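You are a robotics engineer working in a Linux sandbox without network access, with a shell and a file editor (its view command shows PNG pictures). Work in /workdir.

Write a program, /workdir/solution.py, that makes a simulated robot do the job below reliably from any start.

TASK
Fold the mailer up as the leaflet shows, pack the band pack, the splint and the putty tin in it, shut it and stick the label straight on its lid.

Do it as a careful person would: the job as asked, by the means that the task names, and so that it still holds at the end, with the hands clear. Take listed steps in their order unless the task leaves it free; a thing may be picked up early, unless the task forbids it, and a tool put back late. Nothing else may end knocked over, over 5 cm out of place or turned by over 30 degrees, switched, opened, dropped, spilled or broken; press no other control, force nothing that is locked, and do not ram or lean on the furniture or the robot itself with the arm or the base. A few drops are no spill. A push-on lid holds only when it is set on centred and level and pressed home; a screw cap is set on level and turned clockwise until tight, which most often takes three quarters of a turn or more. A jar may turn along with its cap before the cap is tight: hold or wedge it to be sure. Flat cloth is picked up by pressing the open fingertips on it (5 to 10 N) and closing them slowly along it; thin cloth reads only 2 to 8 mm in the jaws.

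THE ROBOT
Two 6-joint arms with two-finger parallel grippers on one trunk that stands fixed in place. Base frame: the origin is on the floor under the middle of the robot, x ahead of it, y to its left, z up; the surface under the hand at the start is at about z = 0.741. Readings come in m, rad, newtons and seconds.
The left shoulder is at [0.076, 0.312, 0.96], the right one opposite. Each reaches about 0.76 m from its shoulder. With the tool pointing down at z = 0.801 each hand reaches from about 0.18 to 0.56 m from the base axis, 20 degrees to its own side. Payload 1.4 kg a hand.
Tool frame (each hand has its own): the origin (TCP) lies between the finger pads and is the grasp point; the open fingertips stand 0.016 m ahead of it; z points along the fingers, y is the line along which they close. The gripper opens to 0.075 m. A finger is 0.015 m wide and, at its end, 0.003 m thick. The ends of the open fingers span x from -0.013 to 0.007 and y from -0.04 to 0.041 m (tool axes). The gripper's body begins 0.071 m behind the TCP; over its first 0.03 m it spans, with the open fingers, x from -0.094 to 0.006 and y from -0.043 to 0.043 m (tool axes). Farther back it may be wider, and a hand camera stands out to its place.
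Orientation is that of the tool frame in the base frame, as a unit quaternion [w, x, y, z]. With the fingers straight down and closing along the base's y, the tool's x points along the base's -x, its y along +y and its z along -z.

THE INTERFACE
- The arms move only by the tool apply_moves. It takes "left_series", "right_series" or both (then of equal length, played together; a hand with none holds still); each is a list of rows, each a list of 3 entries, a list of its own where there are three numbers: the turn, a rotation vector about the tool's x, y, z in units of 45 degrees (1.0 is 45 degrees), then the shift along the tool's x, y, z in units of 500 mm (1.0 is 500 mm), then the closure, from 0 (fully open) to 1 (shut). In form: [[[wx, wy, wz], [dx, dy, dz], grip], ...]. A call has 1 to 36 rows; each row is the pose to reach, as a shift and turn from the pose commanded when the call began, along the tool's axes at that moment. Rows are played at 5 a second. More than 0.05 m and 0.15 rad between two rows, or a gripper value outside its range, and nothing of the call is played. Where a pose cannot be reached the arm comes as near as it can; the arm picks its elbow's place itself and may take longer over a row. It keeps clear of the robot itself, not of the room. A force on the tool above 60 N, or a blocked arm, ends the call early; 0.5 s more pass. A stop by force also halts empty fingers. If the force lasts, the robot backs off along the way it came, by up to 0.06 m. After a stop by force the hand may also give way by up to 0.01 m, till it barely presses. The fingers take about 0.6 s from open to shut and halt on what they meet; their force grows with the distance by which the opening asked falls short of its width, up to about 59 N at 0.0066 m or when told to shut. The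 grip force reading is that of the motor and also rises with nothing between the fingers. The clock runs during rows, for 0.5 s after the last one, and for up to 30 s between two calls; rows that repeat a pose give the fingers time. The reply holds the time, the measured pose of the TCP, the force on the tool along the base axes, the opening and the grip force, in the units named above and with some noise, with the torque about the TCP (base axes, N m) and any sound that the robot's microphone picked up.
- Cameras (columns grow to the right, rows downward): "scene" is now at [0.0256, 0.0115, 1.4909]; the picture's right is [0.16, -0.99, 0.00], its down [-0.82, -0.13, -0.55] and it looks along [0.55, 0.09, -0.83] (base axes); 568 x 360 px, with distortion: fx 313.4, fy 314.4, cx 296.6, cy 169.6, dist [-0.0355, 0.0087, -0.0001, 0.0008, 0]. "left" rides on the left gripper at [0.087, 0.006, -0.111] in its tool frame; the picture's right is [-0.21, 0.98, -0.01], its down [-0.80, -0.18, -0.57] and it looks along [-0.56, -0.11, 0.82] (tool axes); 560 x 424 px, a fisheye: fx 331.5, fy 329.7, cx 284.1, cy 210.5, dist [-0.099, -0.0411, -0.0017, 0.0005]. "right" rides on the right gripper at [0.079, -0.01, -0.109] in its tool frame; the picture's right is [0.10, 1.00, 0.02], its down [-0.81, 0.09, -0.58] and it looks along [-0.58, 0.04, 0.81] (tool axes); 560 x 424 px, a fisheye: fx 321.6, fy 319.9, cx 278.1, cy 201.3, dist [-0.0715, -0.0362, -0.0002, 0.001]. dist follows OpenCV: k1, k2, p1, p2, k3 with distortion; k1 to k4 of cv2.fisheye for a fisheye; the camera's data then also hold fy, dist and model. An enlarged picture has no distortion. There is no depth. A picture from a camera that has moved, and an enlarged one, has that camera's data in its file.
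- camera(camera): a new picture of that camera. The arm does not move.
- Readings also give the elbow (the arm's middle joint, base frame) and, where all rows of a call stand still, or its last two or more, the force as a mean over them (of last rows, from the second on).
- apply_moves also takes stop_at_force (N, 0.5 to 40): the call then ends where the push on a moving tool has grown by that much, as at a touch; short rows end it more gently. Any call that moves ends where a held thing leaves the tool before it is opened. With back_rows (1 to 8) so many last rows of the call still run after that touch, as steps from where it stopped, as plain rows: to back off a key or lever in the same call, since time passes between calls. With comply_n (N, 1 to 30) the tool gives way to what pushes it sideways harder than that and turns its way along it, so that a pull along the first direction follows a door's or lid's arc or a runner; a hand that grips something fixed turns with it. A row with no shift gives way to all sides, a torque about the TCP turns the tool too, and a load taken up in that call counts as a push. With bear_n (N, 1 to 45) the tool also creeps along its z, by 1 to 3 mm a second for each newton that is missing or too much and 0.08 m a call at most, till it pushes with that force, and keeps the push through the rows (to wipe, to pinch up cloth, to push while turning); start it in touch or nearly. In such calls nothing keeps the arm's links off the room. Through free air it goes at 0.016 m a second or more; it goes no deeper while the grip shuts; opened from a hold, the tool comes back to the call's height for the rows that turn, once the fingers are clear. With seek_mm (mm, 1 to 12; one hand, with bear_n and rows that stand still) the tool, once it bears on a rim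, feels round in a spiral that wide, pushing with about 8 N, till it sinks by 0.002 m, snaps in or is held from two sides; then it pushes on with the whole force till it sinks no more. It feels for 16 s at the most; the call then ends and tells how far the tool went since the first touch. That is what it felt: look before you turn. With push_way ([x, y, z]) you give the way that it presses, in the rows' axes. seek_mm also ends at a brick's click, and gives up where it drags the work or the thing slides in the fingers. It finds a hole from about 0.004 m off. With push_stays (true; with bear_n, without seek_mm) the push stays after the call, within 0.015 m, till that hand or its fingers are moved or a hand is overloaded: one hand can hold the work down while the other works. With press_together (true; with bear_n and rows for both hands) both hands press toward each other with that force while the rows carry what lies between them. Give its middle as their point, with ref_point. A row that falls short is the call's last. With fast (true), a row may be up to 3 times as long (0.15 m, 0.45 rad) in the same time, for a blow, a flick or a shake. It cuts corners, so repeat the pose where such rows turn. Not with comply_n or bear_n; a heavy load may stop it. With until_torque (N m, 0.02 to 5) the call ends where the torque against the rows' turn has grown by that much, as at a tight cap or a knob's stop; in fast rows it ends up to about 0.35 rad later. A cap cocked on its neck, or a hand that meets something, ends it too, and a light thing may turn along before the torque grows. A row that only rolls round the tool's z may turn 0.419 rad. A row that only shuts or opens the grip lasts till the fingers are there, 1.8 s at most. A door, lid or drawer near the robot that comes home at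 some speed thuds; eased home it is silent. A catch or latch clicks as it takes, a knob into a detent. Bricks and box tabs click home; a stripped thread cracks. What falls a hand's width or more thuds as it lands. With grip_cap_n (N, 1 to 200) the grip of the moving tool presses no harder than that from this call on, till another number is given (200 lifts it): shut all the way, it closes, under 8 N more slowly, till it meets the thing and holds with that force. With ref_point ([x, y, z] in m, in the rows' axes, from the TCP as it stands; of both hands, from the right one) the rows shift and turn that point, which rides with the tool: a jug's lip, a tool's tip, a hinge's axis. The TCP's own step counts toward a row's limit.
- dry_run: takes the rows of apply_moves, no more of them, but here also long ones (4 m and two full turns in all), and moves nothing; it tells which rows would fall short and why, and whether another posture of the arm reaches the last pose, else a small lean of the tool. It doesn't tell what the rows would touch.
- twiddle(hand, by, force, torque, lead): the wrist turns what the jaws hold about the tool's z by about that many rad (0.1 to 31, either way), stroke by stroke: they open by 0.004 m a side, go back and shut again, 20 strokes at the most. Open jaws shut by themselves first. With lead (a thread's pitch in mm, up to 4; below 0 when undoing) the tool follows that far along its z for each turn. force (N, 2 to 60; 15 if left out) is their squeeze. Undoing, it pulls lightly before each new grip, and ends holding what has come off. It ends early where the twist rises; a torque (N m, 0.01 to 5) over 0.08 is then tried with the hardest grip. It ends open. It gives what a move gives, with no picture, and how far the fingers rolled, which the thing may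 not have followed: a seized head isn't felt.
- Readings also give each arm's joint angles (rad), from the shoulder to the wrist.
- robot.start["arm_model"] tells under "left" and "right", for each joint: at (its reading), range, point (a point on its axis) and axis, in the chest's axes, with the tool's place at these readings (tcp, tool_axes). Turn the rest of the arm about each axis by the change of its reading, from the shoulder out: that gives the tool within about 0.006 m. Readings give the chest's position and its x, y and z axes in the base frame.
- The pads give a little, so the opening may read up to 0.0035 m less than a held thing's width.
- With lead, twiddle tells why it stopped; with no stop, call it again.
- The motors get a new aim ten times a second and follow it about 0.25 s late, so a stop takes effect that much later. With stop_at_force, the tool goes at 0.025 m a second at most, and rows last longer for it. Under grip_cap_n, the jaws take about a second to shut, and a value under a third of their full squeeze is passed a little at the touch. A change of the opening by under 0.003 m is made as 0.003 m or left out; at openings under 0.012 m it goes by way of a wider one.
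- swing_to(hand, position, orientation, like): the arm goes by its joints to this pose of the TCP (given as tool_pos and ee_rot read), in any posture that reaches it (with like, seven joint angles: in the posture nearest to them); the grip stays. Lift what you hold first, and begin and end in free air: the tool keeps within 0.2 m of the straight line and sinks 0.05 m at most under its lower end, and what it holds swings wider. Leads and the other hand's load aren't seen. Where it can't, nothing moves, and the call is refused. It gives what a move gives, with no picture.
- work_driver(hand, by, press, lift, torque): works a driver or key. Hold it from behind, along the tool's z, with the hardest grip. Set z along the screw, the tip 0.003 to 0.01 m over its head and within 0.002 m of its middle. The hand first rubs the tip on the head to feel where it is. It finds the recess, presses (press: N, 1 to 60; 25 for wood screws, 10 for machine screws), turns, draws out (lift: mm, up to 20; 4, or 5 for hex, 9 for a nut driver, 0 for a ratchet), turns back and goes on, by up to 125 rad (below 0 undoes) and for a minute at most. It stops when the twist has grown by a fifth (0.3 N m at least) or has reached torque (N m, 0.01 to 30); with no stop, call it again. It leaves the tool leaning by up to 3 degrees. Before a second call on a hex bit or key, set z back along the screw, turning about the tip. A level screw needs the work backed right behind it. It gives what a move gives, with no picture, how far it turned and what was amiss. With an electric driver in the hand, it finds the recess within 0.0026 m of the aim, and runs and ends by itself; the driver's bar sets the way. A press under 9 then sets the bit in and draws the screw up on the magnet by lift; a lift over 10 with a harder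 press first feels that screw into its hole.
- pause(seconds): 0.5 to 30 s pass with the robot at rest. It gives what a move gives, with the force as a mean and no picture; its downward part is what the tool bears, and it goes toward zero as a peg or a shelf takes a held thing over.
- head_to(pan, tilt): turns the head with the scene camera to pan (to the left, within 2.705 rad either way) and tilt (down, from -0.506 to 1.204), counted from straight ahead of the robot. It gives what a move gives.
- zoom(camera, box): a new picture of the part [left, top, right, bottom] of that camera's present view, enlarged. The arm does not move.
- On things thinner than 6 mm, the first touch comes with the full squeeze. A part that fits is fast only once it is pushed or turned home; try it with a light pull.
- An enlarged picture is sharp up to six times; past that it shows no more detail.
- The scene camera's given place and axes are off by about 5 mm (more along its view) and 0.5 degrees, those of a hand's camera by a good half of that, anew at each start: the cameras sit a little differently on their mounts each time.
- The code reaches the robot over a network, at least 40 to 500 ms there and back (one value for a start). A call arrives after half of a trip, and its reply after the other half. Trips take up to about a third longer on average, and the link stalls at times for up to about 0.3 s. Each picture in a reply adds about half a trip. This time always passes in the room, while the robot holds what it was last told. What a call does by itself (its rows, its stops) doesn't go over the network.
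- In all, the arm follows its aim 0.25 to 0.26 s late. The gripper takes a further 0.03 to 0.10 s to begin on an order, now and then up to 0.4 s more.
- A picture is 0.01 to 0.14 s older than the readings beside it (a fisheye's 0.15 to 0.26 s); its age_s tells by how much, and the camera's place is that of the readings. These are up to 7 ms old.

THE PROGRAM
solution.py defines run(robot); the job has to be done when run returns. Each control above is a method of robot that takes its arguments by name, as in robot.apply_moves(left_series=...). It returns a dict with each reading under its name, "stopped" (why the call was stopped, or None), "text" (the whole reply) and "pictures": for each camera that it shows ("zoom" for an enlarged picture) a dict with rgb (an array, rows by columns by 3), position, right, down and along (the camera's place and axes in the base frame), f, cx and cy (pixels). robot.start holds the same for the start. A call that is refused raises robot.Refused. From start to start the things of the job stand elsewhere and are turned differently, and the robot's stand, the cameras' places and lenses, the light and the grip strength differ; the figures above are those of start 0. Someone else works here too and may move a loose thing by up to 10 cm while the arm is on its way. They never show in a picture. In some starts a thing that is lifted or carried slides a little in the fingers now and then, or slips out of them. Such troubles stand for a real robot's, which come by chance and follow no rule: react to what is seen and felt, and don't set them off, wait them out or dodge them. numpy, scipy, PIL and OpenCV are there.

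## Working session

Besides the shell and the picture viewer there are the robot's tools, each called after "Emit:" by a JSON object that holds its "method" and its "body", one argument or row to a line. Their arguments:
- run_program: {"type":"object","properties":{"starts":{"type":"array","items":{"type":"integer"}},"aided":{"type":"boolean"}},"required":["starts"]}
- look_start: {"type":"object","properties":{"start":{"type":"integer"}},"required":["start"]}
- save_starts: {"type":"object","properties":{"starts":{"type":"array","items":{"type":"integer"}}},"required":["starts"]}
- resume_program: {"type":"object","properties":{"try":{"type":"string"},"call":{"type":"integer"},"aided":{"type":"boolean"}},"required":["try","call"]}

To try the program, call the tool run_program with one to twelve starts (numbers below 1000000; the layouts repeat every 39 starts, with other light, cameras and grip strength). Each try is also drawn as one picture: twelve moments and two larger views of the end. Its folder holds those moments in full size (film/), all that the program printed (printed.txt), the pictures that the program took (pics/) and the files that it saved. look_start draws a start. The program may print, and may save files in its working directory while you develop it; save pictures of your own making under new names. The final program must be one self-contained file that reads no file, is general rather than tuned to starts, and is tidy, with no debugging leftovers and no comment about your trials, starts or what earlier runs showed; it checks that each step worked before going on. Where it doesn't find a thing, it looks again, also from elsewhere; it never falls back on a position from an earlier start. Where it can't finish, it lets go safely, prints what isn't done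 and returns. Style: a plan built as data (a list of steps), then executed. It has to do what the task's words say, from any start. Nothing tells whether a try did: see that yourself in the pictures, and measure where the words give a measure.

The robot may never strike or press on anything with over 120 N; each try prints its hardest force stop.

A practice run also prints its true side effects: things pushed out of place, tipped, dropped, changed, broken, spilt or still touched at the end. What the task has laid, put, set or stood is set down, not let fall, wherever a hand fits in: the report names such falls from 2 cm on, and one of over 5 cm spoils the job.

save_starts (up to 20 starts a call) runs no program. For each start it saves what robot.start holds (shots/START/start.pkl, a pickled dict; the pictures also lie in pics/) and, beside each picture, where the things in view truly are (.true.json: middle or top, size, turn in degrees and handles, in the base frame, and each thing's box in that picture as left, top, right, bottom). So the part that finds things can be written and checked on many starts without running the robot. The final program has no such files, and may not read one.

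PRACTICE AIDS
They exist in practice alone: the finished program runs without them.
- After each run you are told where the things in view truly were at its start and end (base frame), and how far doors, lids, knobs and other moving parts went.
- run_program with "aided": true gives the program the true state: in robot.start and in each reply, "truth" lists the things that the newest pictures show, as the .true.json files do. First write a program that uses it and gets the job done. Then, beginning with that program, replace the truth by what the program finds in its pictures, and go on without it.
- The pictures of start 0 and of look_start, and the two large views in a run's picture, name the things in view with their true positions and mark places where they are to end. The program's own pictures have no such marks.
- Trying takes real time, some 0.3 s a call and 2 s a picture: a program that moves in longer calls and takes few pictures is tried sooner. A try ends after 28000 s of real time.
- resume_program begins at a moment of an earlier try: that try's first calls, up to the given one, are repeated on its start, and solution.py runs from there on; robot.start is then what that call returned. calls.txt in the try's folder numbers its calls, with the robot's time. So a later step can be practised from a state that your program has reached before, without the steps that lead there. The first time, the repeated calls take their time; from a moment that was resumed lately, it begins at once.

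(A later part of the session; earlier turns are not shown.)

View /workdir/tmp/top.png

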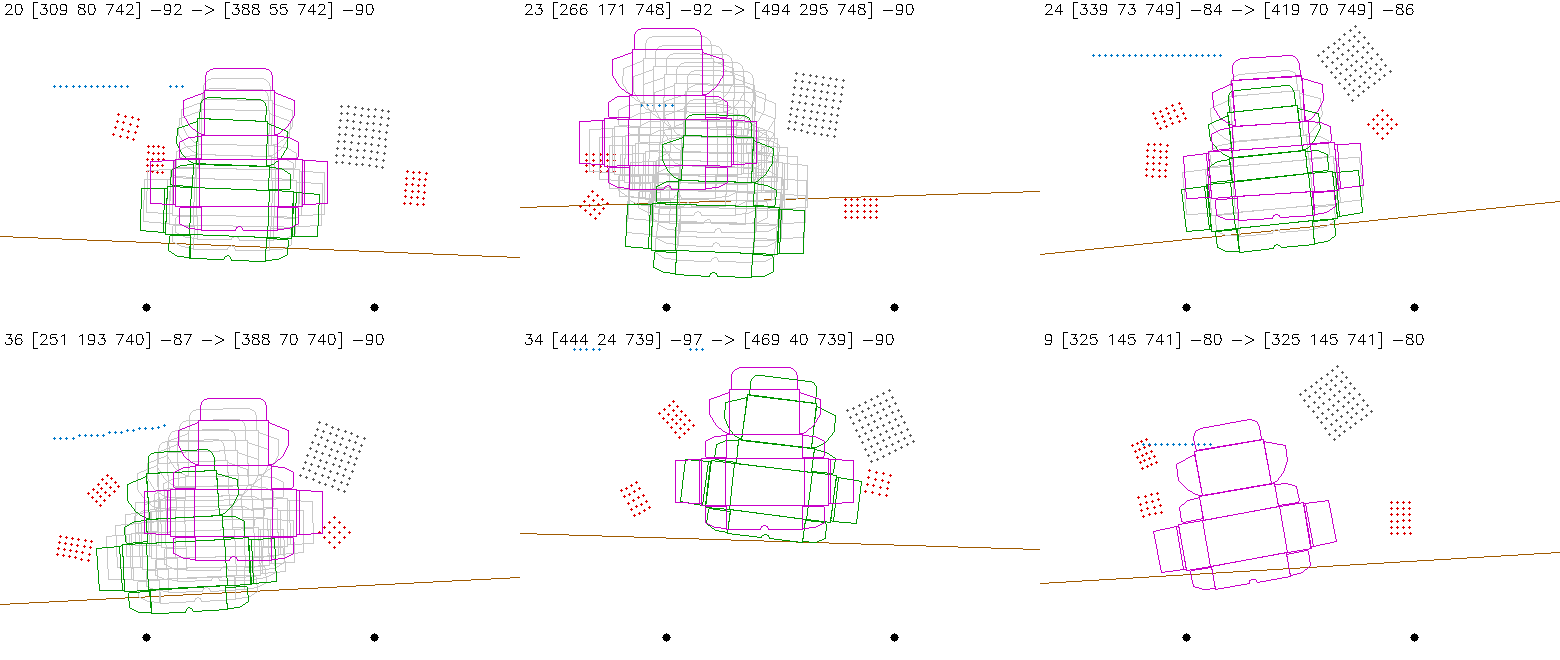

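View /workdir/tmp/m.jpg

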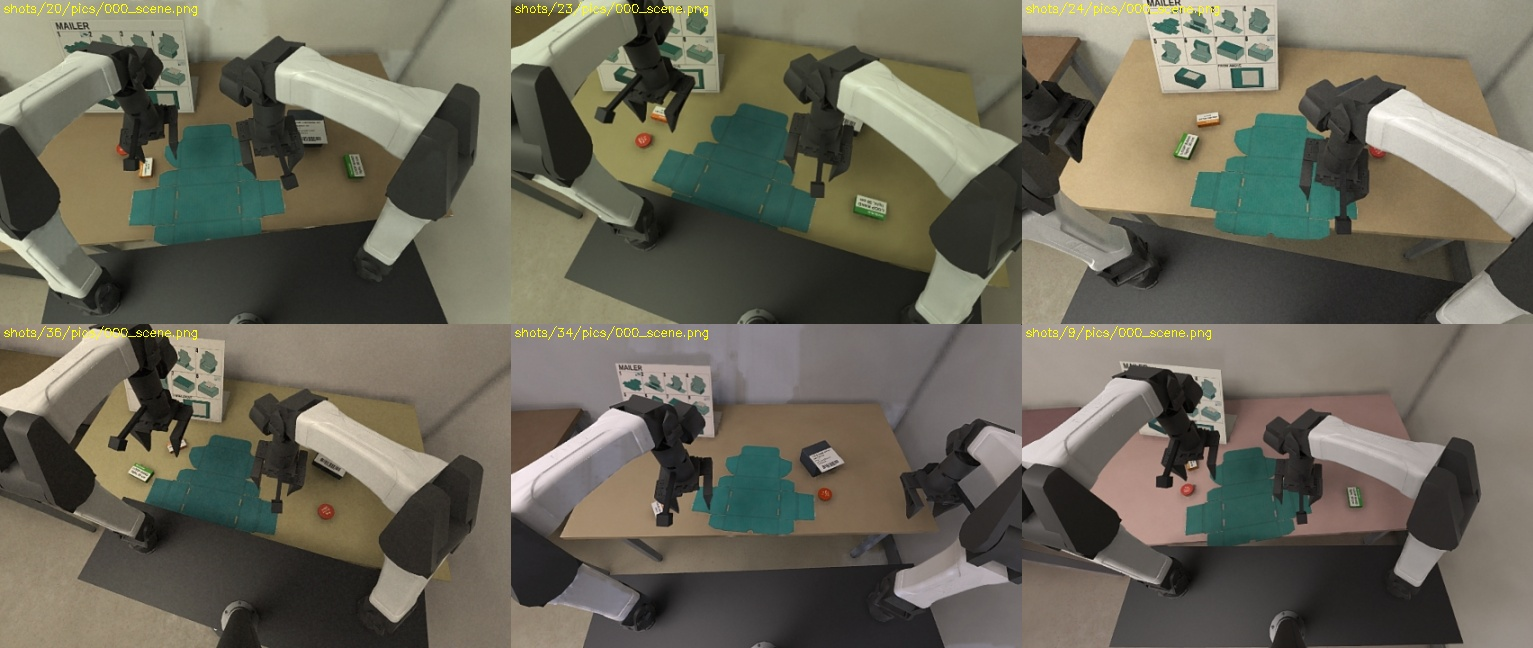

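```bash
cd /workdir && sed -n 1,45p src/blank.py; sed -n '/^def pushing/,/^def /p' src/motion.py; sed -n '/^class Rig/,$p' src/motion.py
```

```text
# ---------------------------------------------------------------- the mailer
# Its frame: origin under the middle of its floor, x to its right, y toward its lid, z up.

CARD = 3 * MM
HUB = np.array([0, 58, 0]) * MM  # the middle of the flat blank


def _both_sides(half):
    return half + [(-x, y) for x, y in reversed(half) if x]


def _panels():
    """name: (parent, point on the crease, axis that folds it up, outline), for the flat blank in mm."""
    ear = [(100, 65), (153.5, 65), (157, 68.5), (157, 106), (132.5, 119.5), (100, 122)]
    panels = {
        "floor": (None, (0, 0), (1, 0), _both_sides([(103.2, -61.5), (103.2, 61.5)])),
        "front": ("floor", (0, -61.5), (-1, 0),
                  _both_sides([(0, -114), (7.5, -117), (10.5, -124.5), (100, -124.5), (100, -61.5)])),
        "back": ("floor", (0, 61.5), (1, 0), _both_sides([(100, 61.5), (100, 124.5)])),
        "lid": ("back", (0, 124.5), (1, 0), _both_sides([(92.2, 124.5), (92.2, 244)])),
        "tuck": ("lid", (0, 244), (1, 0),
                 _both_sides([(87.3, 244), (87.3, 278), (84.5, 289), (76.5, 297), (65.5, 300)])),
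    }
    side = {
        "front ear": ("front", 100, [(x, -y) for x, y in reversed(ear)]),
        "back ear": ("back", 100, ear),
        "outer": ("floor", 103.2, [(103.2, -61.5), (166.4, -62.3), (166.4, 62.3), (103.2, 61.5)]),
        "top": ("outer", 166.4, [(166.4, -58), (173.1, -58), (173.1, 58), (166.4, 58)]),
        "inner": ("top", 173.1, [(173.1, -58), (233.7, -55.5), (233.7, 55.5), (173.1, 58)]),
        "wing": ("lid", 92.2, [(92.2, 126.5), (99, 127), (110, 131.5), (128, 148), (145.7, 176.5),
                               (145.7, 217.5), (92.2, 236.5)]),
    }
    for hand, s in (("left", -1), ("right", 1)):
        for name, (parent, crease, outline) in side.items():
            panels[f"{hand} {name}"] = (f"{hand} {parent}" if parent in side else parent, (s * crease, 0),
                                        (0, -s), [(s * x, y) for x, y in outline[::s]])
    return {name: (parent, np.array([*point, 1.5]) * MM, np.array([*axis, 0.0]),
                   np.array([(x, y, 1.5) for x, y in outline]) * MM)
            for name, (parent, point, axis, outline) in panels.items()}


PANELS = _panels()


class Rig:
    """The robot, moved by true poses of its tools."""

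    def __init__(self, robot):
        self.robot = robot
        self.arms = {hand: Arm(hand, robot.start) for hand in HANDS}
        self.reply = robot.start
        self.heard = ""

    def note(self, reply):
        self.reply = reply
        self.heard += reply["text"]
        for arm in self.arms.values():
            arm.update(reply)
        return reply

    def wait(self, seconds=0.5):
        self.note(self.robot.pause(seconds=seconds))

    def come_to_rest(self, hand):
        """After a stop, makes the commanded pose known again: it becomes the one that is read."""
        arm, read = self.arms[hand], self.arms[hand].read
        with contextlib.suppress(self.robot.Refused):
            self.note(self.robot.swing_to(hand=hand, position=read[:3, 3].tolist(), orientation=quaternion(read),
                                          like=reading_from_joints(hand, solve_arm(hand, read)[0])))
        arm.told = arm.sent = read

    def move(self, paths, speed=0.1, **options):
        """Plays paths of equal length together: {hand: [pose or (pose, closure), ...]}."""
        return self.play(self.rows_along({hand: [(self.arms[hand].to_read(goal[0]), goal[1]) if isinstance(goal, tuple)
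                                                 else (self.arms[hand].to_read(goal), None) for goal in path]
                                          for hand, path in paths.items()}, speed), **options)

    def rows_along(self, paths, speed):
        rows = {hand: [] for hand in paths}
        last = {hand: (self.arms[hand].told, self.arms[hand].closure) for hand in paths}
        for goals, pace in zip(zip(*paths.values()), np.broadcast_to(speed, len(next(iter(paths.values()))))):
            goals = {hand: (T, last[hand][1] if closure is None else closure) for hand, (T, closure) in zip(paths, goals)}
            gaps = np.array([gap(last[hand][0], goals[hand][0]) for hand in paths])
            count = max(1, math.ceil(5 * np.max(gaps / [pace, 0.5]) - 0.05))
            shares = np.arange(1, count + 1) / count
            for hand in paths:
                (A, a), (B, b) = last[hand], goals[hand]
                rows[hand] += zip(blend(A, B, shares), a + (b - a) * shares)
            last = goals
        return rows

    def follow(self, hand, joints, closure):
        """Goes through joint vectors as briskly as rows allow."""
        q = np.vstack([np.linspace(a, b, 200) for a, b in zip(joints, joints[1:])])
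        T = forward(hand, q)[0]
        shifts, turns = gap(T[:-1], T[1:])
        rows = np.cumsum(np.maximum(shifts / 0.033, turns / 0.105))
        count = max(1, math.ceil(rows[-1]))
        chosen = np.searchsorted(rows, rows[-1] * np.arange(1, count + 1) / count - 1e-9) + 1
        return self.play({hand: [(read, closure) for read in self.arms[hand].to_read(T[chosen])]})

    def play(self, rows, slips=4, **options):
        """Plays rows of read poses and closures; tells whether all were played to the full.

        Card that only brushes both fingers stops the robot like a lost thing: so many such slips are passed over.
        """
        total = len(next(iter(rows.values())))
        size = math.ceil(total / math.ceil(total / 36))
        for first in range(0, total, size):
            series, before = {}, {hand: dict(vars(self.arms[hand])) for hand in rows}
            for hand, steps in rows.items():
                arm, steps = self.arms[hand], steps[first:first + size]
                moves = inverse(arm.sent) @ np.array([arm.send(T) for T, _ in steps])
                series[hand + "_series"] = [[(rotvec(T[:3, :3]) / (45 * DEG)).tolist(), (T[:3, 3] / 0.5).tolist(),
                                             float(np.clip(closure, 0, 1))] for T, (_, closure) in zip(moves, steps)]
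                arm.closure = steps[-1][1]
            try:
                reply = self.note(self.robot.apply_moves(**series, **options))
            except self.robot.Refused as refusal:
                for hand in rows:
                    vars(self.arms[hand]).update(before[hand])
                raise Trouble(f"a move was refused: {refusal}") from refusal
            if not reply["stopped"] and "out of reach" not in reply["text"]:
                continue
            wanted = {hand: [(arm.told, arm.closure)] for hand, arm in self.arms.items()}
            slipped = re.search(r"row (\d+).*left the tool", reply["text"])
            for hand in HANDS if slipped else rows:
                if reply["stopped"] or f"{hand} hand out of reach" in reply["text"]:
                    self.come_to_rest(hand)
            if not (slipped and slips):
                return False
            rest = {hand: steps[min(first + int(slipped[1]), total) - 1:] for hand, steps in rows.items()}
            wanted.update({hand: steps[:1] for hand, steps in rest.items()})
            return self.play(self.rows_along(wanted, 0.16), slips - 1) and self.play(rest, slips - 1, **options)
        return True

    def grip(self, hand, closure, **options):
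        return self.play({hand: [(self.arms[hand].told, closure)] * 2}, **options)
```

```bash
cd /workdir && python3 - <<'E'
import sys;sys.path.insert(0,'tools');from ed import *
sub('src/slide.py','''# Pairs of inner corners of the flat blank (mm), between which two hands can wedge it.
NOTCHES = np.array([[(s * x, y) for x, y in pair] for s in (1, -1)
                    for pair in (((157, 62), (-157, -62)), ((88, 241), (-157, -62)))])
''','''# Inner corners of the flat blank (mm), each with the way out of it, and the pairs between which two hands can wedge it.
BY_FRONT_EAR, BY_BACK_EAR, BY_WING, BY_TUCK = np.array([((157, -62, 0), (1, -1, 0)), ((157, 62, 0), (1, 1, 0)),
                                                        ((109, 124, 0), (1.8, 0.7, 0)), ((88, 241, 0), (1, 1, 0))])
NOTCHES = np.array([(BY_WING, BY_WING * (-1, 1, 1))] + [(notch * (s, 1, 1), BY_FRONT_EAR * (-s, 1, 1))
                                                        for notch in (BY_BACK_EAR, BY_TUCK) for s in (1, -1)])
''','''    corner, signs = np.append(notch, 0), np.append(np.sign(notch), 0)
    like = both(near(1, signs, 55, True), near(2, -EZ, 55))
''','''    corner, out = notch
    like = both(near(1, out, 55, True), near(2, -EZ, 55))
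''','''corner + off * signs + high * EZ, EZ, like, turns=TURNS[TURNS[:, :, 2] @ unit(signs) > -0.25],
                     force=-push * signs * (0.8, 0.6, 0) - press''','''corner + off * out + high * EZ, EZ, like, turns=TURNS[TURNS[:, :, 2] @ unit(out) > -0.25],
                     force=-push * unit(out * (4, 3, 0)) - press''','''            notches = pair[np.argsort(-pair @ frames[count // 2][1, :2])]
            if bench.inland(apply(frames[:count], np.pad(pair + 17 * np.sign(pair), ((0, 0), (0, 1))) * MM)).min() < 0.01:
''','''            notches = pair[np.argsort(-pair[:, 0] @ frames[count // 2][1, :3])]
            if bench.inland(apply(frames[:count], (pair[:, 0] + 17 * pair[:, 1]) * MM)).min() < 0.01:
''','scales * bench.whim[0] * 2','scales * bench.whim[0] * (1.5, 1, 0.5)',
'''                      < min(0.012, from_card[cells(bench.things[name])].min())]
''','''                      < min(0.012, from_card[cells(bench.things[name])].min())]
        if stand.rehearsed and len(frames) == 1 and not bench.rehearse(action, bench.mailer, loose_items(bench)):
            in_the_way += [name for name in loose_items(bench) if not bench.rehearse(action, bench.mailer, [name])]
''')
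cut('src/work.py','    def rehearse(','        try:\n            action(trial, 0)','''    def rehearse(self, action, mailer, items=()):
        """Whether an action gets as far as its first move, with the mailer at a pose and only these loose things about."""
        def plan(hand, *choices):
            stroke = Bench.plan(trial, hand, *choices)
            trial.room(hand).route(PARKED[hand], stroke.poses[0], stroke.stops[0].closure, self.random)
            return stroke

        def halt(*_):
            raise StopIteration

        trial = copy.copy(self)
        trial.mailer, trial.plan, trial.travel = mailer, plan, halt
        trial.things = {name: cloud for name, cloud in self.things.items() if name in items or name not in ITEMS}
''')
E
sed -n '/def rehearse/,/return True/p' src/work.py | tail -12; for n in 5 7 11 15 18 30 31 33; do echo "== $n"; awk '/^STEP/{s=$0; sub(/.*\] /,"",s); sub(/ cpu.*/,"",s)} /not at/{m=$0; sub(/.*\] -?[0-9]+ /,"",m); print s": "m}' tmp/f$n/log.txt | sort | uniq -c | sort -rn | head -3; done
```

```text
            raise StopIteration

        trial = copy.copy(self)
        trial.mailer, trial.plan, trial.travel = mailer, plan, halt
        trial.things = {name: cloud for name, cloud in self.things.items() if name in items or name not in ITEMS}
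        try:
            action(trial, 0)
        except Trouble:
            return False
        except StopIteration:
            pass
        return True
== 5
     13 stick the label on (0): right hand has no reach at stop 8 of its stroke 
      2 raise the back wall (0): left hand has no room at stop 0 of its stroke 
      2 lift the lid (0): left hand has no room at stop 2 of its stroke 
== 7
     13 stick the label on (0): right hand has no reach at stop 8 of its stroke 
      8 lock the right side (0): right hand has no room at stop 0 of its stroke 
== 11
     26 raise the back wall (4): left hand has no room at stop 0 of its stroke 
      4 lift the lid (0): left hand has no reach at stop 8 of its stroke 
      3 raise the back wall (4): left hand has no room at stop 1 of its stroke 
== 15
     29 stick the label on (0): right hand has no reach at stop 8 of its stroke 
      1 stick the label on (0): right hand has no reach at stop 9 of its stroke 
== 18
     20 stick the label on (0): right hand has no reach at stop 8 of its stroke 
     14 lock the right side (0): right hand has no room at stop 0 of its stroke 
      2 raise the back wall (0): left hand has no room at stop 1 of its stroke 
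== 30
     26 stick the label on (0): right hand has no reach at stop 8 of its stroke 
== 31
     26 stick the label on (0): right hand has no reach at stop 8 of its stroke 
== 33
     18 stick the label on (0): right hand has no reach at stop 8 of its stroke 
```

```bash
cd /workdir && python3 - <<'E'
import sys;sys.path.insert(0,'tools');from ed import *
sub('src/label.py','*station, speed=0.03)','*station, speed=0.03, swing=90)','''    peeling = label_peeling(''','''    peeling = label_peeling(''')
E
sh b.sh && sh f.sh 20 36 24 34 30 15; for n in 20 36 24 34 30 15; do echo "== $n"; grep -E "SLIDE|DRAG|PRINT|CRASH" tmp/f$n/log.txt | cut -c1-150 | uniq | head -9; done
```

```text
== 20
  SLIDE 4 to [388 55 742] -90, got to [388 55 742] -90
CRASH 
PRINT Done.
== 36
  SLIDE 6 to [388 70 740] -90, got to [360 95 740] -89
  SLIDE 2 to [388 70 740] -90, got to [388 70 740] -90
CRASH 
PRINT Done.
== 24
  SLIDE 3 to [419 70 749] -86, got to [419 70 749] -86
CRASH 
PRINT Done.
== 34
  SLIDE 2 to [469 40 739] -90, got to [469 40 739] -90
CRASH 
PRINT Done.
== 30
  SLIDE 5 to [400 40 737] -90, got to [400 40 737] -90
CRASH 
PRINT Done.
== 15
  SLIDE 4 to [400 40 734] -90, got to [400 40 734] -90
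CRASH 
PRINT Done.
```

```bash
cd /workdir && tail -12 tmp/f20/log.txt | cut -c1-200
```

```text
  CARRY splint [449 275 742] -2 to [384 456 742] -0
  SEEN [309 80 742] -92 
  SLIDE 4 to [388 55 742] -90, got to [388 55 742] -90
  SEEN [388 55 742] -90 
CRASH 
  File "/workdir/tmp/solution_f.py", line 2207, in bring_to 
  if stand.rehearsed and len(frames) == 1 and not bench.rehearse(action, bench.mailer, loose_items(bench)): 
  File "/workdir/tmp/solution_f.py", line 2486, in _new 
  def _new(*a,**k): return f(old,*a,**k) 
  TypeError: _() takes 4 positional arguments but 5 were given
END [118s #68] real 3 cpu 3
PRINT Done.
```

```bash
cd /workdir && python3 - <<'E'
import sys;sys.path.insert(0,'tools');from ed import *
sub('exp/dev.py','def _(old,b,action,mailer):','def _(old,b,action,mailer,items=()):','return old(b,act,mailer)','return old(b,act,mailer,items)',"'hold'*('hold' in e.where));raise","'hold'*('hold' in e.where),*items);raise")
E
cat > fs.sh <<'E'
# summary of stand-in logs
for n in "$@"; do f=/workdir/tmp/f$n/log.txt; echo "$n: slide $(grep -c SLIDE $f) drag $(grep -c DRAG $f) carry $(grep -c CARRY $f) notat $(grep -c 'not at' $f) $(grep END $f | cut -c4-) $(grep -E 'PRINT|CRASH' $f | cut -c7-110 | uniq | head -3 | tr '\n' '|')"; done
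E
sh b.sh && sh f.sh 20 36 24 34 30 15; sh fs.sh 20 36 24 34 30 15
```

```text
20: slide 1 drag 6 carry 5 notat 6  [1097s #442] real 52 cpu 51 Done.|
36: slide 2 drag 8 carry 4 notat 17  [1137s #453] real 56 cpu 55 Done.|
24: slide 2 drag 0 carry 4 notat 0  [998s #375] real 47 cpu 46 Done.|
34: slide 2 drag 0 carry 5 notat 0  [1023s #392] real 46 cpu 46 Done.|
30: slide 1 drag 1 carry 3 notat 26  [981s #365] real 40 cpu 40 Done.|
15: slide 1 drag 1 carry 5 notat 30  [1025s #397] real 42 cpu 42 Done.|
```

```bash
cd /workdir && grep DRAG tmp/f30/log.txt tmp/f15/log.txt; cat > tmp/t.py <<'E'
import sys;sys.path.insert(0,'/workdir/tools');from top import *
def ok(b,stops):
    s=''
    for k in range(16):
        st=[S.replace(p,costs=np.where(np.arange(16)==k,0,np.inf)) for p in stops]
        try: b.plan('right',st);s+='#'
        except S.Trouble as e: s+=e.args[0].split('stop ')[1][0] if 'reach' in e.args[0] else 'o'
    return s[:8]+' '+s[8:]
S.WHY[0]=0
for st in range(39):
    b=bench(st);b.things={n:c for n,c in b.things.items() if n not in S.ITEMS};b.mailer=S.level(.41,.04,b.mailer[2,3],-90*S.DEG)
    print(st,S.pstr(b.label),ok(b,S.label_peeling(S.inverse(b.mailer)@b.label)),end='\n' if st%2 else '  |  ')
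print()
for x,y,a in ((.41,.04,-90),(.38,.04,-90),(.45,.04,-90),(.41,.14,-90),(.41,-.04,-90),(.41,.04,-75),(.41,.04,-105)):
    b.mailer=S.level(x,y,b.mailer[2,3],a*S.DEG);print(x,y,a,ok(b,S.label_laying()))
E
python3 tmp/t.py
```

```text
tmp/f30/log.txt:  DRAG 3 to [385 -5 737] -82, got to [385 -5 737] -82
tmp/f15/log.txt:  DRAG 3 to [422 -35 734] -82, got to [422 -35 734] -82
0 [784 -195 816] -46 ##100000 ##540000  |  1 [663 -359 813] -105 ##000### ###000#4
2 [626 -321 823] -93 00000##0 ##000040  |  3 [662 -281 822] -62 00###300 #0054000
4 [605 -108 808] -70 00000##0 ##000040  |  5 [514 -235 820] -58 0000##00 00000000
6 [619 -255 806] -116 00#00000 0###0000  |  7 [451 -279 823] -86 000000#0 00000000
8 [521 -277 822] -72 0000##00 00000000  |  9 [656 -110 816] -53 #####400 ####5300
10 [542 -343 806] -105 1000000# #0000001  |  11 [609 -357 819] -66 00###000 00003000
12 [660 -149 809] -109 00#0000# 07###000  |  13 [515 -190 818] -63 00000#00 00000100
14 [555 -246 816] -101 0000000# ##000000  |  15 [553 -284 809] -55 000##000 00000000
16 [514 -319 811] -111 00000001 5#000000  |  17 [660 -263 818] -116 00#0000# 0###0000
18 [442 -198 822] -61 00000#00 00000000  |  19 [539 -277 809] -121 00000000 0##00000
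20 [484 -267 817] -96 00000000 #0000000  |  21 [689 -256 824] -72 ######00 ####5400
22 [647 -159 813] -113 00300000 00###000  |  23 [568 -90 823] -99 00#00000 0###0000
24 [682 -158 824] -52 #####000 ###54300  |  25 [739 -160 815] -96 3######5 0#######
26 [574 -224 822] -111 00000000 0##00000  |  27 [591 -216 820] -69 0000###0 00000400
28 [629 -186 824] -84 #0000### ##000054  |  29 [625 -292 811] -106 0#0000## ###00000
30 [571 -243 812] -78 00000##0 00000000  |  31 [546 -293 814] -79 00000#00 00000000
32 [632 -124 818] -67 #000###0 ##000540  |  33 [548 -302 810] -54 000##000 00000000
34 [592 -275 814] -65 000###00 00004000  |  35 [622 -300 821] -93 #0000##0 ##000050
36 [511 -182 815] -110 00100000 0o#00000  |  37 [547 -219 806] -81 000000#0 #0000010
38 [521 -179 823] -122 00000000 00##0000  |  
0.41 0.04 -90 00000000 0######0
0.38 0.04 -90 00000000 0##ooo#0
0.45 0.04 -90 00000000 0######0
0.41 0.14 -90 00000000 00#####1
0.41 -0.04 -90 00000000 0#####10
0.41 0.04 -75 00000##0 #######1
0.41 0.04 -105 00000000 00###o#0
```

```bash
cd /workdir && grep -n "JOINT_LOW\|JOINT_HIGH" src/core.py | head -3; cat > tmp/t.py <<'E'
import sys;sys.path.insert(0,'/workdir/tools');from top import *
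np.set_printoptions(formatter={'float':lambda v:'%.0f'%v})
M=S.level(.41,.04,.741,-90*S.DEG)
for slope,roll in ((32,16),(32,8),(32,0),(20,16),(20,0),(45,16),(45,0)):
    st=S.corner_grasp(S.LABEL_SEAT,(42,-20,50),slope,roll);q,r=S.solve_arm('right',M@st.poses)
    print(slope,roll,*[q[k,3:]/S.DEG for k in (2,3,4,5,6,7)],'|',*[q[k,3:]/S.DEG for k in (8,9,10)])
for st in (7,16,20,13,31):
    b=bench(st);s=S.corner_grasp(b.label,(42,-34,0),6,0,30,45);q,r=S.solve_arm('right',s.poses);print(st,*[q[k,2:]/S.DEG for k in range(8)])
E
python3 tmp/t.py
```

```text
122:JOINT_LOW = np.array([-2.5, -1.535, -1.535, -1.535, -1.535, -2.059])
123:JOINT_HIGH = np.array([2.5, 2.059, 1.483, 1.535, 1.535, 2.059])
150:    return np.minimum(q - JOINT_LOW, JOINT_HIGH - q).min(-1)
32 16 [15 53 164] [-23 44 143] [-55 28 130] [-81 8 123] [-98 -13 121] [-108 -33 123] | [112 51 23] [68 54 6] [30 54 -13]
32 8 [14 55 156] [-22 44 135] [-50 26 122] [-70 5 116] [-84 -18 113] [-92 -38 114] | [115 56 22] [68 58 2] [28 56 -20]
32 0 [12 57 147] [-21 43 126] [-44 24 115] [-59 2 108] [-69 -21 105] [-74 -42 104] | [118 60 21] [68 62 -3] [26 58 -27]
20 16 [-4 64 161] [-52 53 134] [-84 34 121] [-104 11 116] [-114 -12 114] [-118 -33 117] | [114 59 35] [63 64 14] [14 64 -15]
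20 0 [-10 67 142] [-50 52 118] [-71 30 107] [-83 6 102] [-88 -18 100] [-87 -40 99] | [126 67 40] [68 72 8] [8 69 -31]
45 16 [31 41 163] [0 34 148] [-28 20 136] [-54 3 129] [-77 -16 127] [-95 -34 129] | [112 43 12] [77 44 -0] [44 42 -14]
45 0 [28 45 146] [2 33 130] [-18 16 120] [-35 -4 113] [-48 -25 110] [-58 -44 110] | [115 52 7] [73 51 -11] [40 46 -28]
7 [73 -127 71 98] [78 -154 41 92] [79 -161 1 89] [76 -145 -35 86] [69 -119 -59 82] [57 -87 -77 71] [21 37 -85 -16] [-19 110 -76 -73]
16 [19 56 84 -144] [60 -97 74 106] [68 -126 50 95] [71 -139 19 92] [69 -136 -14 90] [63 -122 -42 88] [52 -104 -63 86] [39 -82 -79 79]
20 [59 -62 84 130] [70 -124 63 97] [75 -145 34 92] [75 -148 -3 90] [71 -134 -35 87] [62 -114 -59 84] [50 -89 -76 77] [14 36 -87 -11]
13 [63 -121 40 89] [66 -126 10 88] [63 -119 -20 86] [56 -105 -44 84] [44 -86 -64 80] [28 -54 -79 64] [-40 96 -84 -44] [-76 144 -73 -75]
31 [58 -114 46 90] [63 -121 17 89] [61 -118 -12 87] [54 -106 -38 85] [43 -89 -59 82] [28 -66 -75 73] [-14 44 -86 -3] [-76 141 -76 -72]
```

```bash
cd /workdir && python3 - <<'E'
import sys;sys.path.insert(0,'tools');from ed import *
cut('src/label.py','    """A stop with the fingers on both faces of the label','def label_peeling','''    """A stop with the fingers on both faces of the label's near right corner, which is at a point (mm) of a frame.

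    Where the wrist needs it, the tool is a little steeper and less rolled.
    """
    skews = np.arange(-52, 69, 8)
    flat = np.array([axes(z, s * np.cross(EZ, z)) for s in (1, -1) for z in rot(np.outer(skews, EZ) * DEG) @ EY])
    easings = np.array([(steeper, less * roll) for steeper in (0, 7, 14) for less in (0, 0.5, 1)])
    turns = np.vstack([rot(-EX * (slope + steeper) * DEG) @ rot(EY * (roll - less) * DEG) @ flat for steeper, less in easings])
    poses = frame @ pose(turns, np.array(point) * MM - turns @ TIP) @ pose(None, -back * MM * EZ)
    costs = np.add.outer(np.sum((easings / 12) ** 2, 1), np.tile((skews / 30) ** 2, 2)).ravel()
    return Stop(poses, costs, closure=closure_for(opening), without=("feeder", "lid"),
                grasps=1e3 * np.resize(np.arange(len(flat)), len(turns)), **more)


''')
E
sh b.sh; cat > tmp/t.py <<'E'
import sys;sys.path.insert(0,'/workdir/tools');from top import *
S.WHY[0]=0
for st in range(39):
    b=bench(st);b.things={n:c for n,c in b.things.items() if n not in S.ITEMS};b.mailer=S.level(.41,.04,b.mailer[2,3],-90*S.DEG)
    try:
        ss=S.label_peeling(S.inverse(b.mailer)@b.label)+S.label_laying();p=b.plan('right',ss)
        ks=[np.abs(b.mailer@s.poses-T).sum((1,2)).argmin() for s,T in zip(ss,p.poses)];r=f"{'AB'[ks[0]%32//16]}{-52+8*(ks[0]%16)} "+''.join(str(k//32) for k in ks)
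    except S.Trouble as e: r=e.args[0][15:]
    print(st,'%.0f'%(S.yaw_of(b.label)/S.DEG),r,end='\n' if st%4==3 else ' | ')
E
python3 tmp/t.py
```

```text
0 -46 B-4 000022200000000 | 1 -105 B4 333000000000000 | 2 -93 B4 633000000000000 | 3 -62 B-4 300021100000000
4 -70 B4 633000000000000 | 5 -58 B-4 666011100000000 | 6 -116 B12 333000000000000 | 7 -86 A20 666000002222000
8 -72 B4 666001100000000 | 9 -53 B4 300011100000000 | 10 -105 B-4 666333000000000 | 11 -66 B-4 333022200000000
12 -109 B4 000000000000000 | 13 -63 B4 666341100000000 | 14 -101 B4 666000000000000 | 15 -55 B-4 333022200000000
16 -111 B-4 666333000000000 | 17 -116 B12 333000000000000 | 18 -61 A20 333000002222000 | 19 -121 B12 666000000000000
20 -96 B-12 666333000000000 | 21 -72 B4 300011100000000 | 22 -113 B12 333000000000000 | 23 -99 B4 333000000000000
24 -52 B-4 000011100000000 | 25 -96 B4 000000000000000 | 26 -111 B4 333000000000000 | 27 -69 B4 633011100000000
28 -84 B-4 333000000000000 | 29 -106 B4 633000000000000 | 30 -78 B4 666000000000000 | 31 -79 B4 666344100000000
32 -67 B4 333001000000000 | 33 -54 B-4 333022200000000 | 34 -65 B4 333022200000000 | 35 -93 B4 633000000000000
36 -110 B4 333000000000000 | 37 -81 B12 666334000000000 | 38 -122 B12 333000000000000 | 
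```

```bash
cd /workdir && sh b.sh && sh f.sh 30 7 && sh fs.sh 30 7 && (nohup sh f.sh $(seq 0 38) >/dev/null 2>&1 &)
```

```text
30: slide 1 drag 0 carry 3 notat 0  [965s #355] real 36 cpu 36 Done.|
7: slide 1 drag 4 carry 4 notat 8  [1057s #405] real 41 cpu 41 Done.|
```

Emit:
{"method": "run_program", "body": {
  "starts": [0,1,3,5,9,12,13,18,20,23,30,36],
  "aided": true
}}

```text
start 0: the program ran to its end; ended at 1003 s after 466 calls; force stops 0; side effects: none; picture: runs/114_start0/film.png
truly, at the start (base frame, m): mailer middle [0.407, -0.007, 0.742], turned -87.0 degrees; band pack middle [0.591, 0.289, 0.75], turned 86.0 degrees; mailer inside top [0.411, -0.006, 0.744], turned -87.0 degrees; splint middle [0.506, 0.372, 0.75], turned -136.0 degrees; putty tin middle [0.495, -0.28, 0.751], turned 84.0 degrees; label middle [0.784, -0.195, 0.816], turned -46.0 degrees; mailer right front ear middle [0.322, -0.139, 0.742], turned to -0.0 degrees (shut 90.0, open 0.0); mailer front wall middle [0.314, -0.011, 0.742], turned to 0.0 degrees (shut 90.0, open 0.0); mailer right outer wall middle [0.414, -0.141, 0.742], turned to 0.0 degrees (shut 90.0, open 0.0); mailer right wall top middle [0.416, -0.176, 0.742], turned to 0.0 degrees (shut 90.0, open 0.0); mailer right inner wall middle [0.418, -0.21, 0.742], turned to 0.0 degrees (shut 90.0, open 0.0); mailer right back ear middle [0.505, -0.129, 0.742], turned to 0.0 degrees (shut 90.0, open 0.0); mailer back wall middle [0.5, -0.002, 0.742], turned to -0.0 degrees (shut 90.0, open 0.0); mailer left front ear middle [0.309, 0.116, 0.742], turned to -0.0 degrees (shut 90.0, open 0.0); mailer left outer wall middle [0.4, 0.128, 0.742], turned to 0.0 degrees (shut 90.0, open 0.0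); mailer right lid wing middle [0.598, -0.112, 0.742], turned to 0.0 degrees (shut 90.0, open 0.0)
truly, at the end (base frame, m): mailer middle [0.409, 0.045, 0.742], turned -91.0 degrees; band pack middle [0.394, 0.445, 0.75], turned 0.0 degrees; mailer inside top [0.413, 0.045, 0.744], turned -91.0 degrees; splint middle [0.506, 0.372, 0.75], turned -136.0 degrees; putty tin middle [0.442, -0.325, 0.751], turned 85.0 degrees; label middle [0.784, -0.195, 0.816], turned -46.0 degrees; mailer left inner wall middle [0.412, 0.185, 0.815], turned to 74.1 degrees (shut 90.0, open 0.0); mailer left wall top middle [0.412, 0.199, 0.785], turned to 5.8 degrees (shut 90.0, open 0.0); mailer left lid wing middle [0.459, 0.149, 0.867], turned to 54.3 degrees (shut 90.0, open 0.0); mailer left front ear middle [0.374, 0.15, 0.774], turned to 81.0 degrees (shut 90.0, open 0.0); mailer left outer wall middle [0.411, 0.172, 0.763], turned to 40.0 degrees (shut 90.0, open 0.0); mailer right inner wall middle [0.406, -0.113, 0.823], turned to 30.5 degrees (shut 90.0, open 0.0); mailer right wall top middle [0.406, -0.105, 0.79], turned to 3.6 degrees (shut 90.0, open 0.0); mailer left back ear middle [0.447, 0.147, 0.774], turned to 82.5 degrees (shut 90.0, open 0.0); mailer right lid wing middle [0.474, -0.072, 0.866], turned to 0.4 degrees (shut 90.0, open 0.0); mailer right outer wall middle [0.407, -0.081, 0.765], turned to 45.2 degrees (shut 90.0, open 0.0)
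truly, parts that move: mailer right front ear turns from 90 (shut) to 0 (open) degrees: -0 at the start, -20.4 to 145.3 on the way, 83.3 at the end; mailer front wall turns from 90 (shut) to 0 (open) degrees: 0 at the start, 0 to 143.7 on the way, 85.7 at the end; mailer right outer wall turns from 90 (shut) to 0 (open) degrees: 0 at the start, 0 to 90.4 on the way, 45.2 at the end; mailer right wall top turns from 90 (shut) to 0 (open) degrees: 0 at the start, 0 to 14.4 on the way, 3.6 at the end; mailer right inner wall turns from 90 (shut) to 0 (open) degrees: 0 at the start, 0 to 56.1 on the way, 30.5 at the end; mailer right back ear turns from 90 (shut) to 0 (open) degrees: 0 at the start, -24.5 to 142.5 on the way, 83.6 at the end; mailer back wall turns from 90 (shut) to 0 (open) degrees: -0 at the start, -0 to 146.3 on the way, 87.1 at the end; mailer left front ear turns from 90 (shut) to 0 (open) degrees: -0 at the start, -20.4 to 148.3 on the way, 81 at the end

start 1: the program ran to its end; ended at 505 s after 226 calls; force stops 0; side effects: none; picture: runs/114_start1/film.png
truly, at the start (base frame, m): mailer middle [0.412, -0.062, 0.74], turned -66.0 degrees; band pack middle [0.319, -0.31, 0.748], turned -82.0 degrees; mailer inside top [0.415, -0.06, 0.741], turned -66.0 degrees; splint middle [0.418, 0.254, 0.748], turned 110.0 degrees; putty tin middle [0.541, 0.322, 0.748], turned 31.0 degrees; label middle [0.663, -0.359, 0.813], turned -105.0 degrees; mailer right front ear middle [0.38, -0.216, 0.74], turned to -0.0 degrees (shut 90.0, open 0.0); mailer left inner wall middle [0.328, 0.124, 0.74], turned to 0.0 degrees (shut 90.0, open 0.0); mailer left wall top middle [0.342, 0.093, 0.74], turned to 0.0 degrees (shut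 90.0, open 0.0); mailer front wall middle [0.327, -0.1, 0.74], turned to 0.0 degrees (shut 90.0, open 0.0); mailer left outer wall middle [0.356, 0.061, 0.74], turned to 0.0 degrees (shut 90.0, open 0.0); mailer right outer wall middle [0.467, -0.185, 0.74], turned to 0.0 degrees (shut 90.0, open 0.0); mailer left front ear middle [0.276, 0.017, 0.74], turned to -0.0 degrees (shut 90.0, open 0.0); mailer right wall top middle [0.481, -0.217, 0.74], turned to 0.0 degrees (shut 90.0, open 0.0); mailer right inner wall middle [0.495, -0.248, 0.74], turned to 0.0 degrees (shut 90.0, open 0.0); mailer left back ear middle [0.443, 0.092, 0.74], turned to 0.0 degrees (shut 90.0, open 0.0)
truly, at the end (base frame, m): mailer middle [0.433, 0.065, 0.74], turned -112.0 degrees; band pack middle [0.319, -0.31, 0.748], turned -82.0 degrees; mailer inside top [0.436, 0.063, 0.741], turned -112.0 degrees; splint middle [0.39, 0.44, 0.748], turned -179.0 degrees; putty tin middle [0.541, 0.322, 0.748], turned 31.0 degrees; label middle [0.663, -0.359, 0.813], turned -105.0 degrees; mailer left front ear middle [0.397, 0.218, 0.74], turned to 0.1 degrees (shut 90.0, open 0.0); mailer left inner wall middle [0.511, 0.254, 0.74], turned to 0.0 degrees (shut 90.0, open 0.0); mailer left wall top middle [0.498, 0.222, 0.74], turned to -0.0 degrees (shut 90.0, open 0.0); mailer right inner wall middle [0.355, -0.124, 0.74], turned to -0.0 degrees (shut 90.0, open 0.0); mailer left outer wall middle [0.484, 0.19, 0.74], turned to 0.2 degrees (shut 90.0, open 0.0); mailer front wall middle [0.347, 0.1, 0.74], turned to 0.1 degrees (shut 90.0, open 0.0); mailer right wall top middle [0.368, -0.092, 0.74], turned to 0.0 degrees (shut 90.0, open 0.0)
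truly, parts that move: mailer right front ear turns from 90 (shut) to 0 (open) degrees: -0 at the start, -0 to 0.1 on the way, 0 at the end; mailer left inner wall turns from 90 (shut) to 0 (open) degrees: 0 at the start, 0 to 0 on the way, 0 at the end; mailer left wall top turns from 90 (shut) to 0 (open) degrees: 0 at the start, -0.1 to 0.1 on the way, -0 at the end; mailer front wall turns from 90 (shut) to 0 (open) degrees: 0 at the start, 0 to 0.1 on the way, 0.1 at the end; mailer left outer wall turns from 90 (shut) to 0 (open) degrees: 0 at the start, 0 to 0.2 on the way, 0.2 at the end; mailer right outer wall turns from 90 (shut) to 0 (open) degrees: 0 at the start, 0 to 0.1 on the way, 0 at the end; mailer left front ear turns from 90 (shut) to 0 (open) degrees: -0 at the start, -0 to 0.1 on the way, 0.1 at the end; mailer right wall top turns from 90 (shut) to 0 (open) degrees: 0 at the start, 0 to 0.1 on the way, 0 at the end

start 3: the program ran to its end; ended at 1352 s after 605 calls; force stops 0; side effects: none; picture: runs/114_start3/film.png
truly, at the start (base frame, m): mailer middle [0.408, -0.012, 0.748], turned -125.0 degrees; band pack middle [0.351, 0.244, 0.756], turned -4.0 degrees; mailer inside top [0.412, -0.015, 0.75], turned -125.0 degrees; splint middle [0.482, -0.425, 0.755], turned 66.0 degrees; putty tin middle [0.627, 0.16, 0.756], turned 38.0 degrees; label middle [0.662, -0.281, 0.822], turned -62.0 degrees; mailer right wall top middle [0.312, -0.152, 0.748], turned to 0.0 degrees (shut 90.0, open 0.0); mailer right inner wall middle [0.292, -0.18, 0.748], turned to 0.0 degrees (shut 90.0, open 0.0); mailer right outer wall middle [0.332, -0.123, 0.748], turned to 0.0 degrees (shut 90.0, open 0.0); mailer right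 back ear middle [0.411, -0.169, 0.748], turned to 0.0 degrees (shut 90.0, open 0.0); mailer front wall middle [0.332, 0.04, 0.748], turned to 0.0 degrees (shut 90.0, open 0.0); mailer left front ear middle [0.405, 0.145, 0.748], turned to -0.0 degrees (shut 90.0, open 0.0); mailer right front ear middle [0.26, -0.065, 0.748], turned to -0.0 degrees (shut 90.0, open 0.0); mailer right lid wing middle [0.495, -0.213, 0.748], turned to 0.0 degrees (shut 90.0, open 0.0); mailer back wall middle [0.485, -0.065, 0.748], turned to -0.0 degrees (shut 90.0, open 0.0); mailer left outer wall middle [0.485, 0.099, 0.748], turned to 0.0 degrees (shut 90.0, open 0.0)
truly, at the end (base frame, m): mailer middle [0.452, 0.057, 0.748], turned -89.0 degrees; band pack middle [0.392, 0.442, 0.756], turned 0.0 degrees; mailer inside top [0.456, 0.057, 0.75], turned -89.0 degrees; splint middle [0.482, -0.425, 0.755], turned 66.0 degrees; putty tin middle [0.334, 0.552, 0.756], turned 43.0 degrees; label middle [0.663, -0.281, 0.822], turned -62.0 degrees; mailer left inner wall middle [0.448, 0.211, 0.832], turned to 29.3 degrees (shut 90.0, open 0.0); mailer left wall top middle [0.449, 0.204, 0.798], turned to 3.6 degrees (shut 90.0, open 0.0); mailer left front ear middle [0.403, 0.16, 0.786], turned to 81.9 degrees (shut 90.0, open 0.0); mailer left lid wing middle [0.505, 0.164, 0.873], turned to 53.4 degrees (shut 90.0, open 0.0); mailer left outer wall middle [0.449, 0.181, 0.772], turned to 48.7 degrees (shut 90.0, open 0.0); mailer left back ear middle [0.488, 0.16, 0.782], turned to 85.3 degrees (shut 90.0, open 0.0); mailer right inner wall middle [0.456, -0.095, 0.83], turned to 39.1 degrees (shut 90.0, open 0.0); mailer right wall top middle [0.456, -0.092, 0.796], turned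 to 2.5 degrees (shut 90.0, open 0.0)
truly, parts that move: mailer right wall top turns from 90 (shut) to 0 (open) degrees: 0 at the start, 0 to 14.5 on the way, 2.5 at the end; mailer right inner wall turns from 90 (shut) to 0 (open) degrees: 0 at the start, 0 to 69.4 on the way, 39.1 at the end; mailer right outer wall turns from 90 (shut) to 0 (open) degrees: 0 at the start, 0 to 91.8 on the way, 46.2 at the end; mailer right back ear turns from 90 (shut) to 0 (open) degrees: 0 at the start, -6.7 to 141.9 on the way, 82.6 at the end; mailer front wall turns from 90 (shut) to 0 (open) degrees: 0 at the start, 0 to 116.7 on the way, 68.6 at the end; mailer left front ear turns from 90 (shut) to 0 (open) degrees: -0 at the start, -1.2 to 147.2 on the way, 81.9 at the end; mailer right front ear turns from 90 (shut) to 0 (open) degrees: -0 at the start, -0 to 146.3 on the way, 84.4 at the end; mailer right lid wing turns from 90 (shut) to 0 (open) degrees: 0 at the start, 0 to 0.4 on the way, 0.3 at the end

start 5: the program ran to its end; ended at 1073 s after 430 calls; force stops 0; side effects: none; picture: runs/114_start5/film.png
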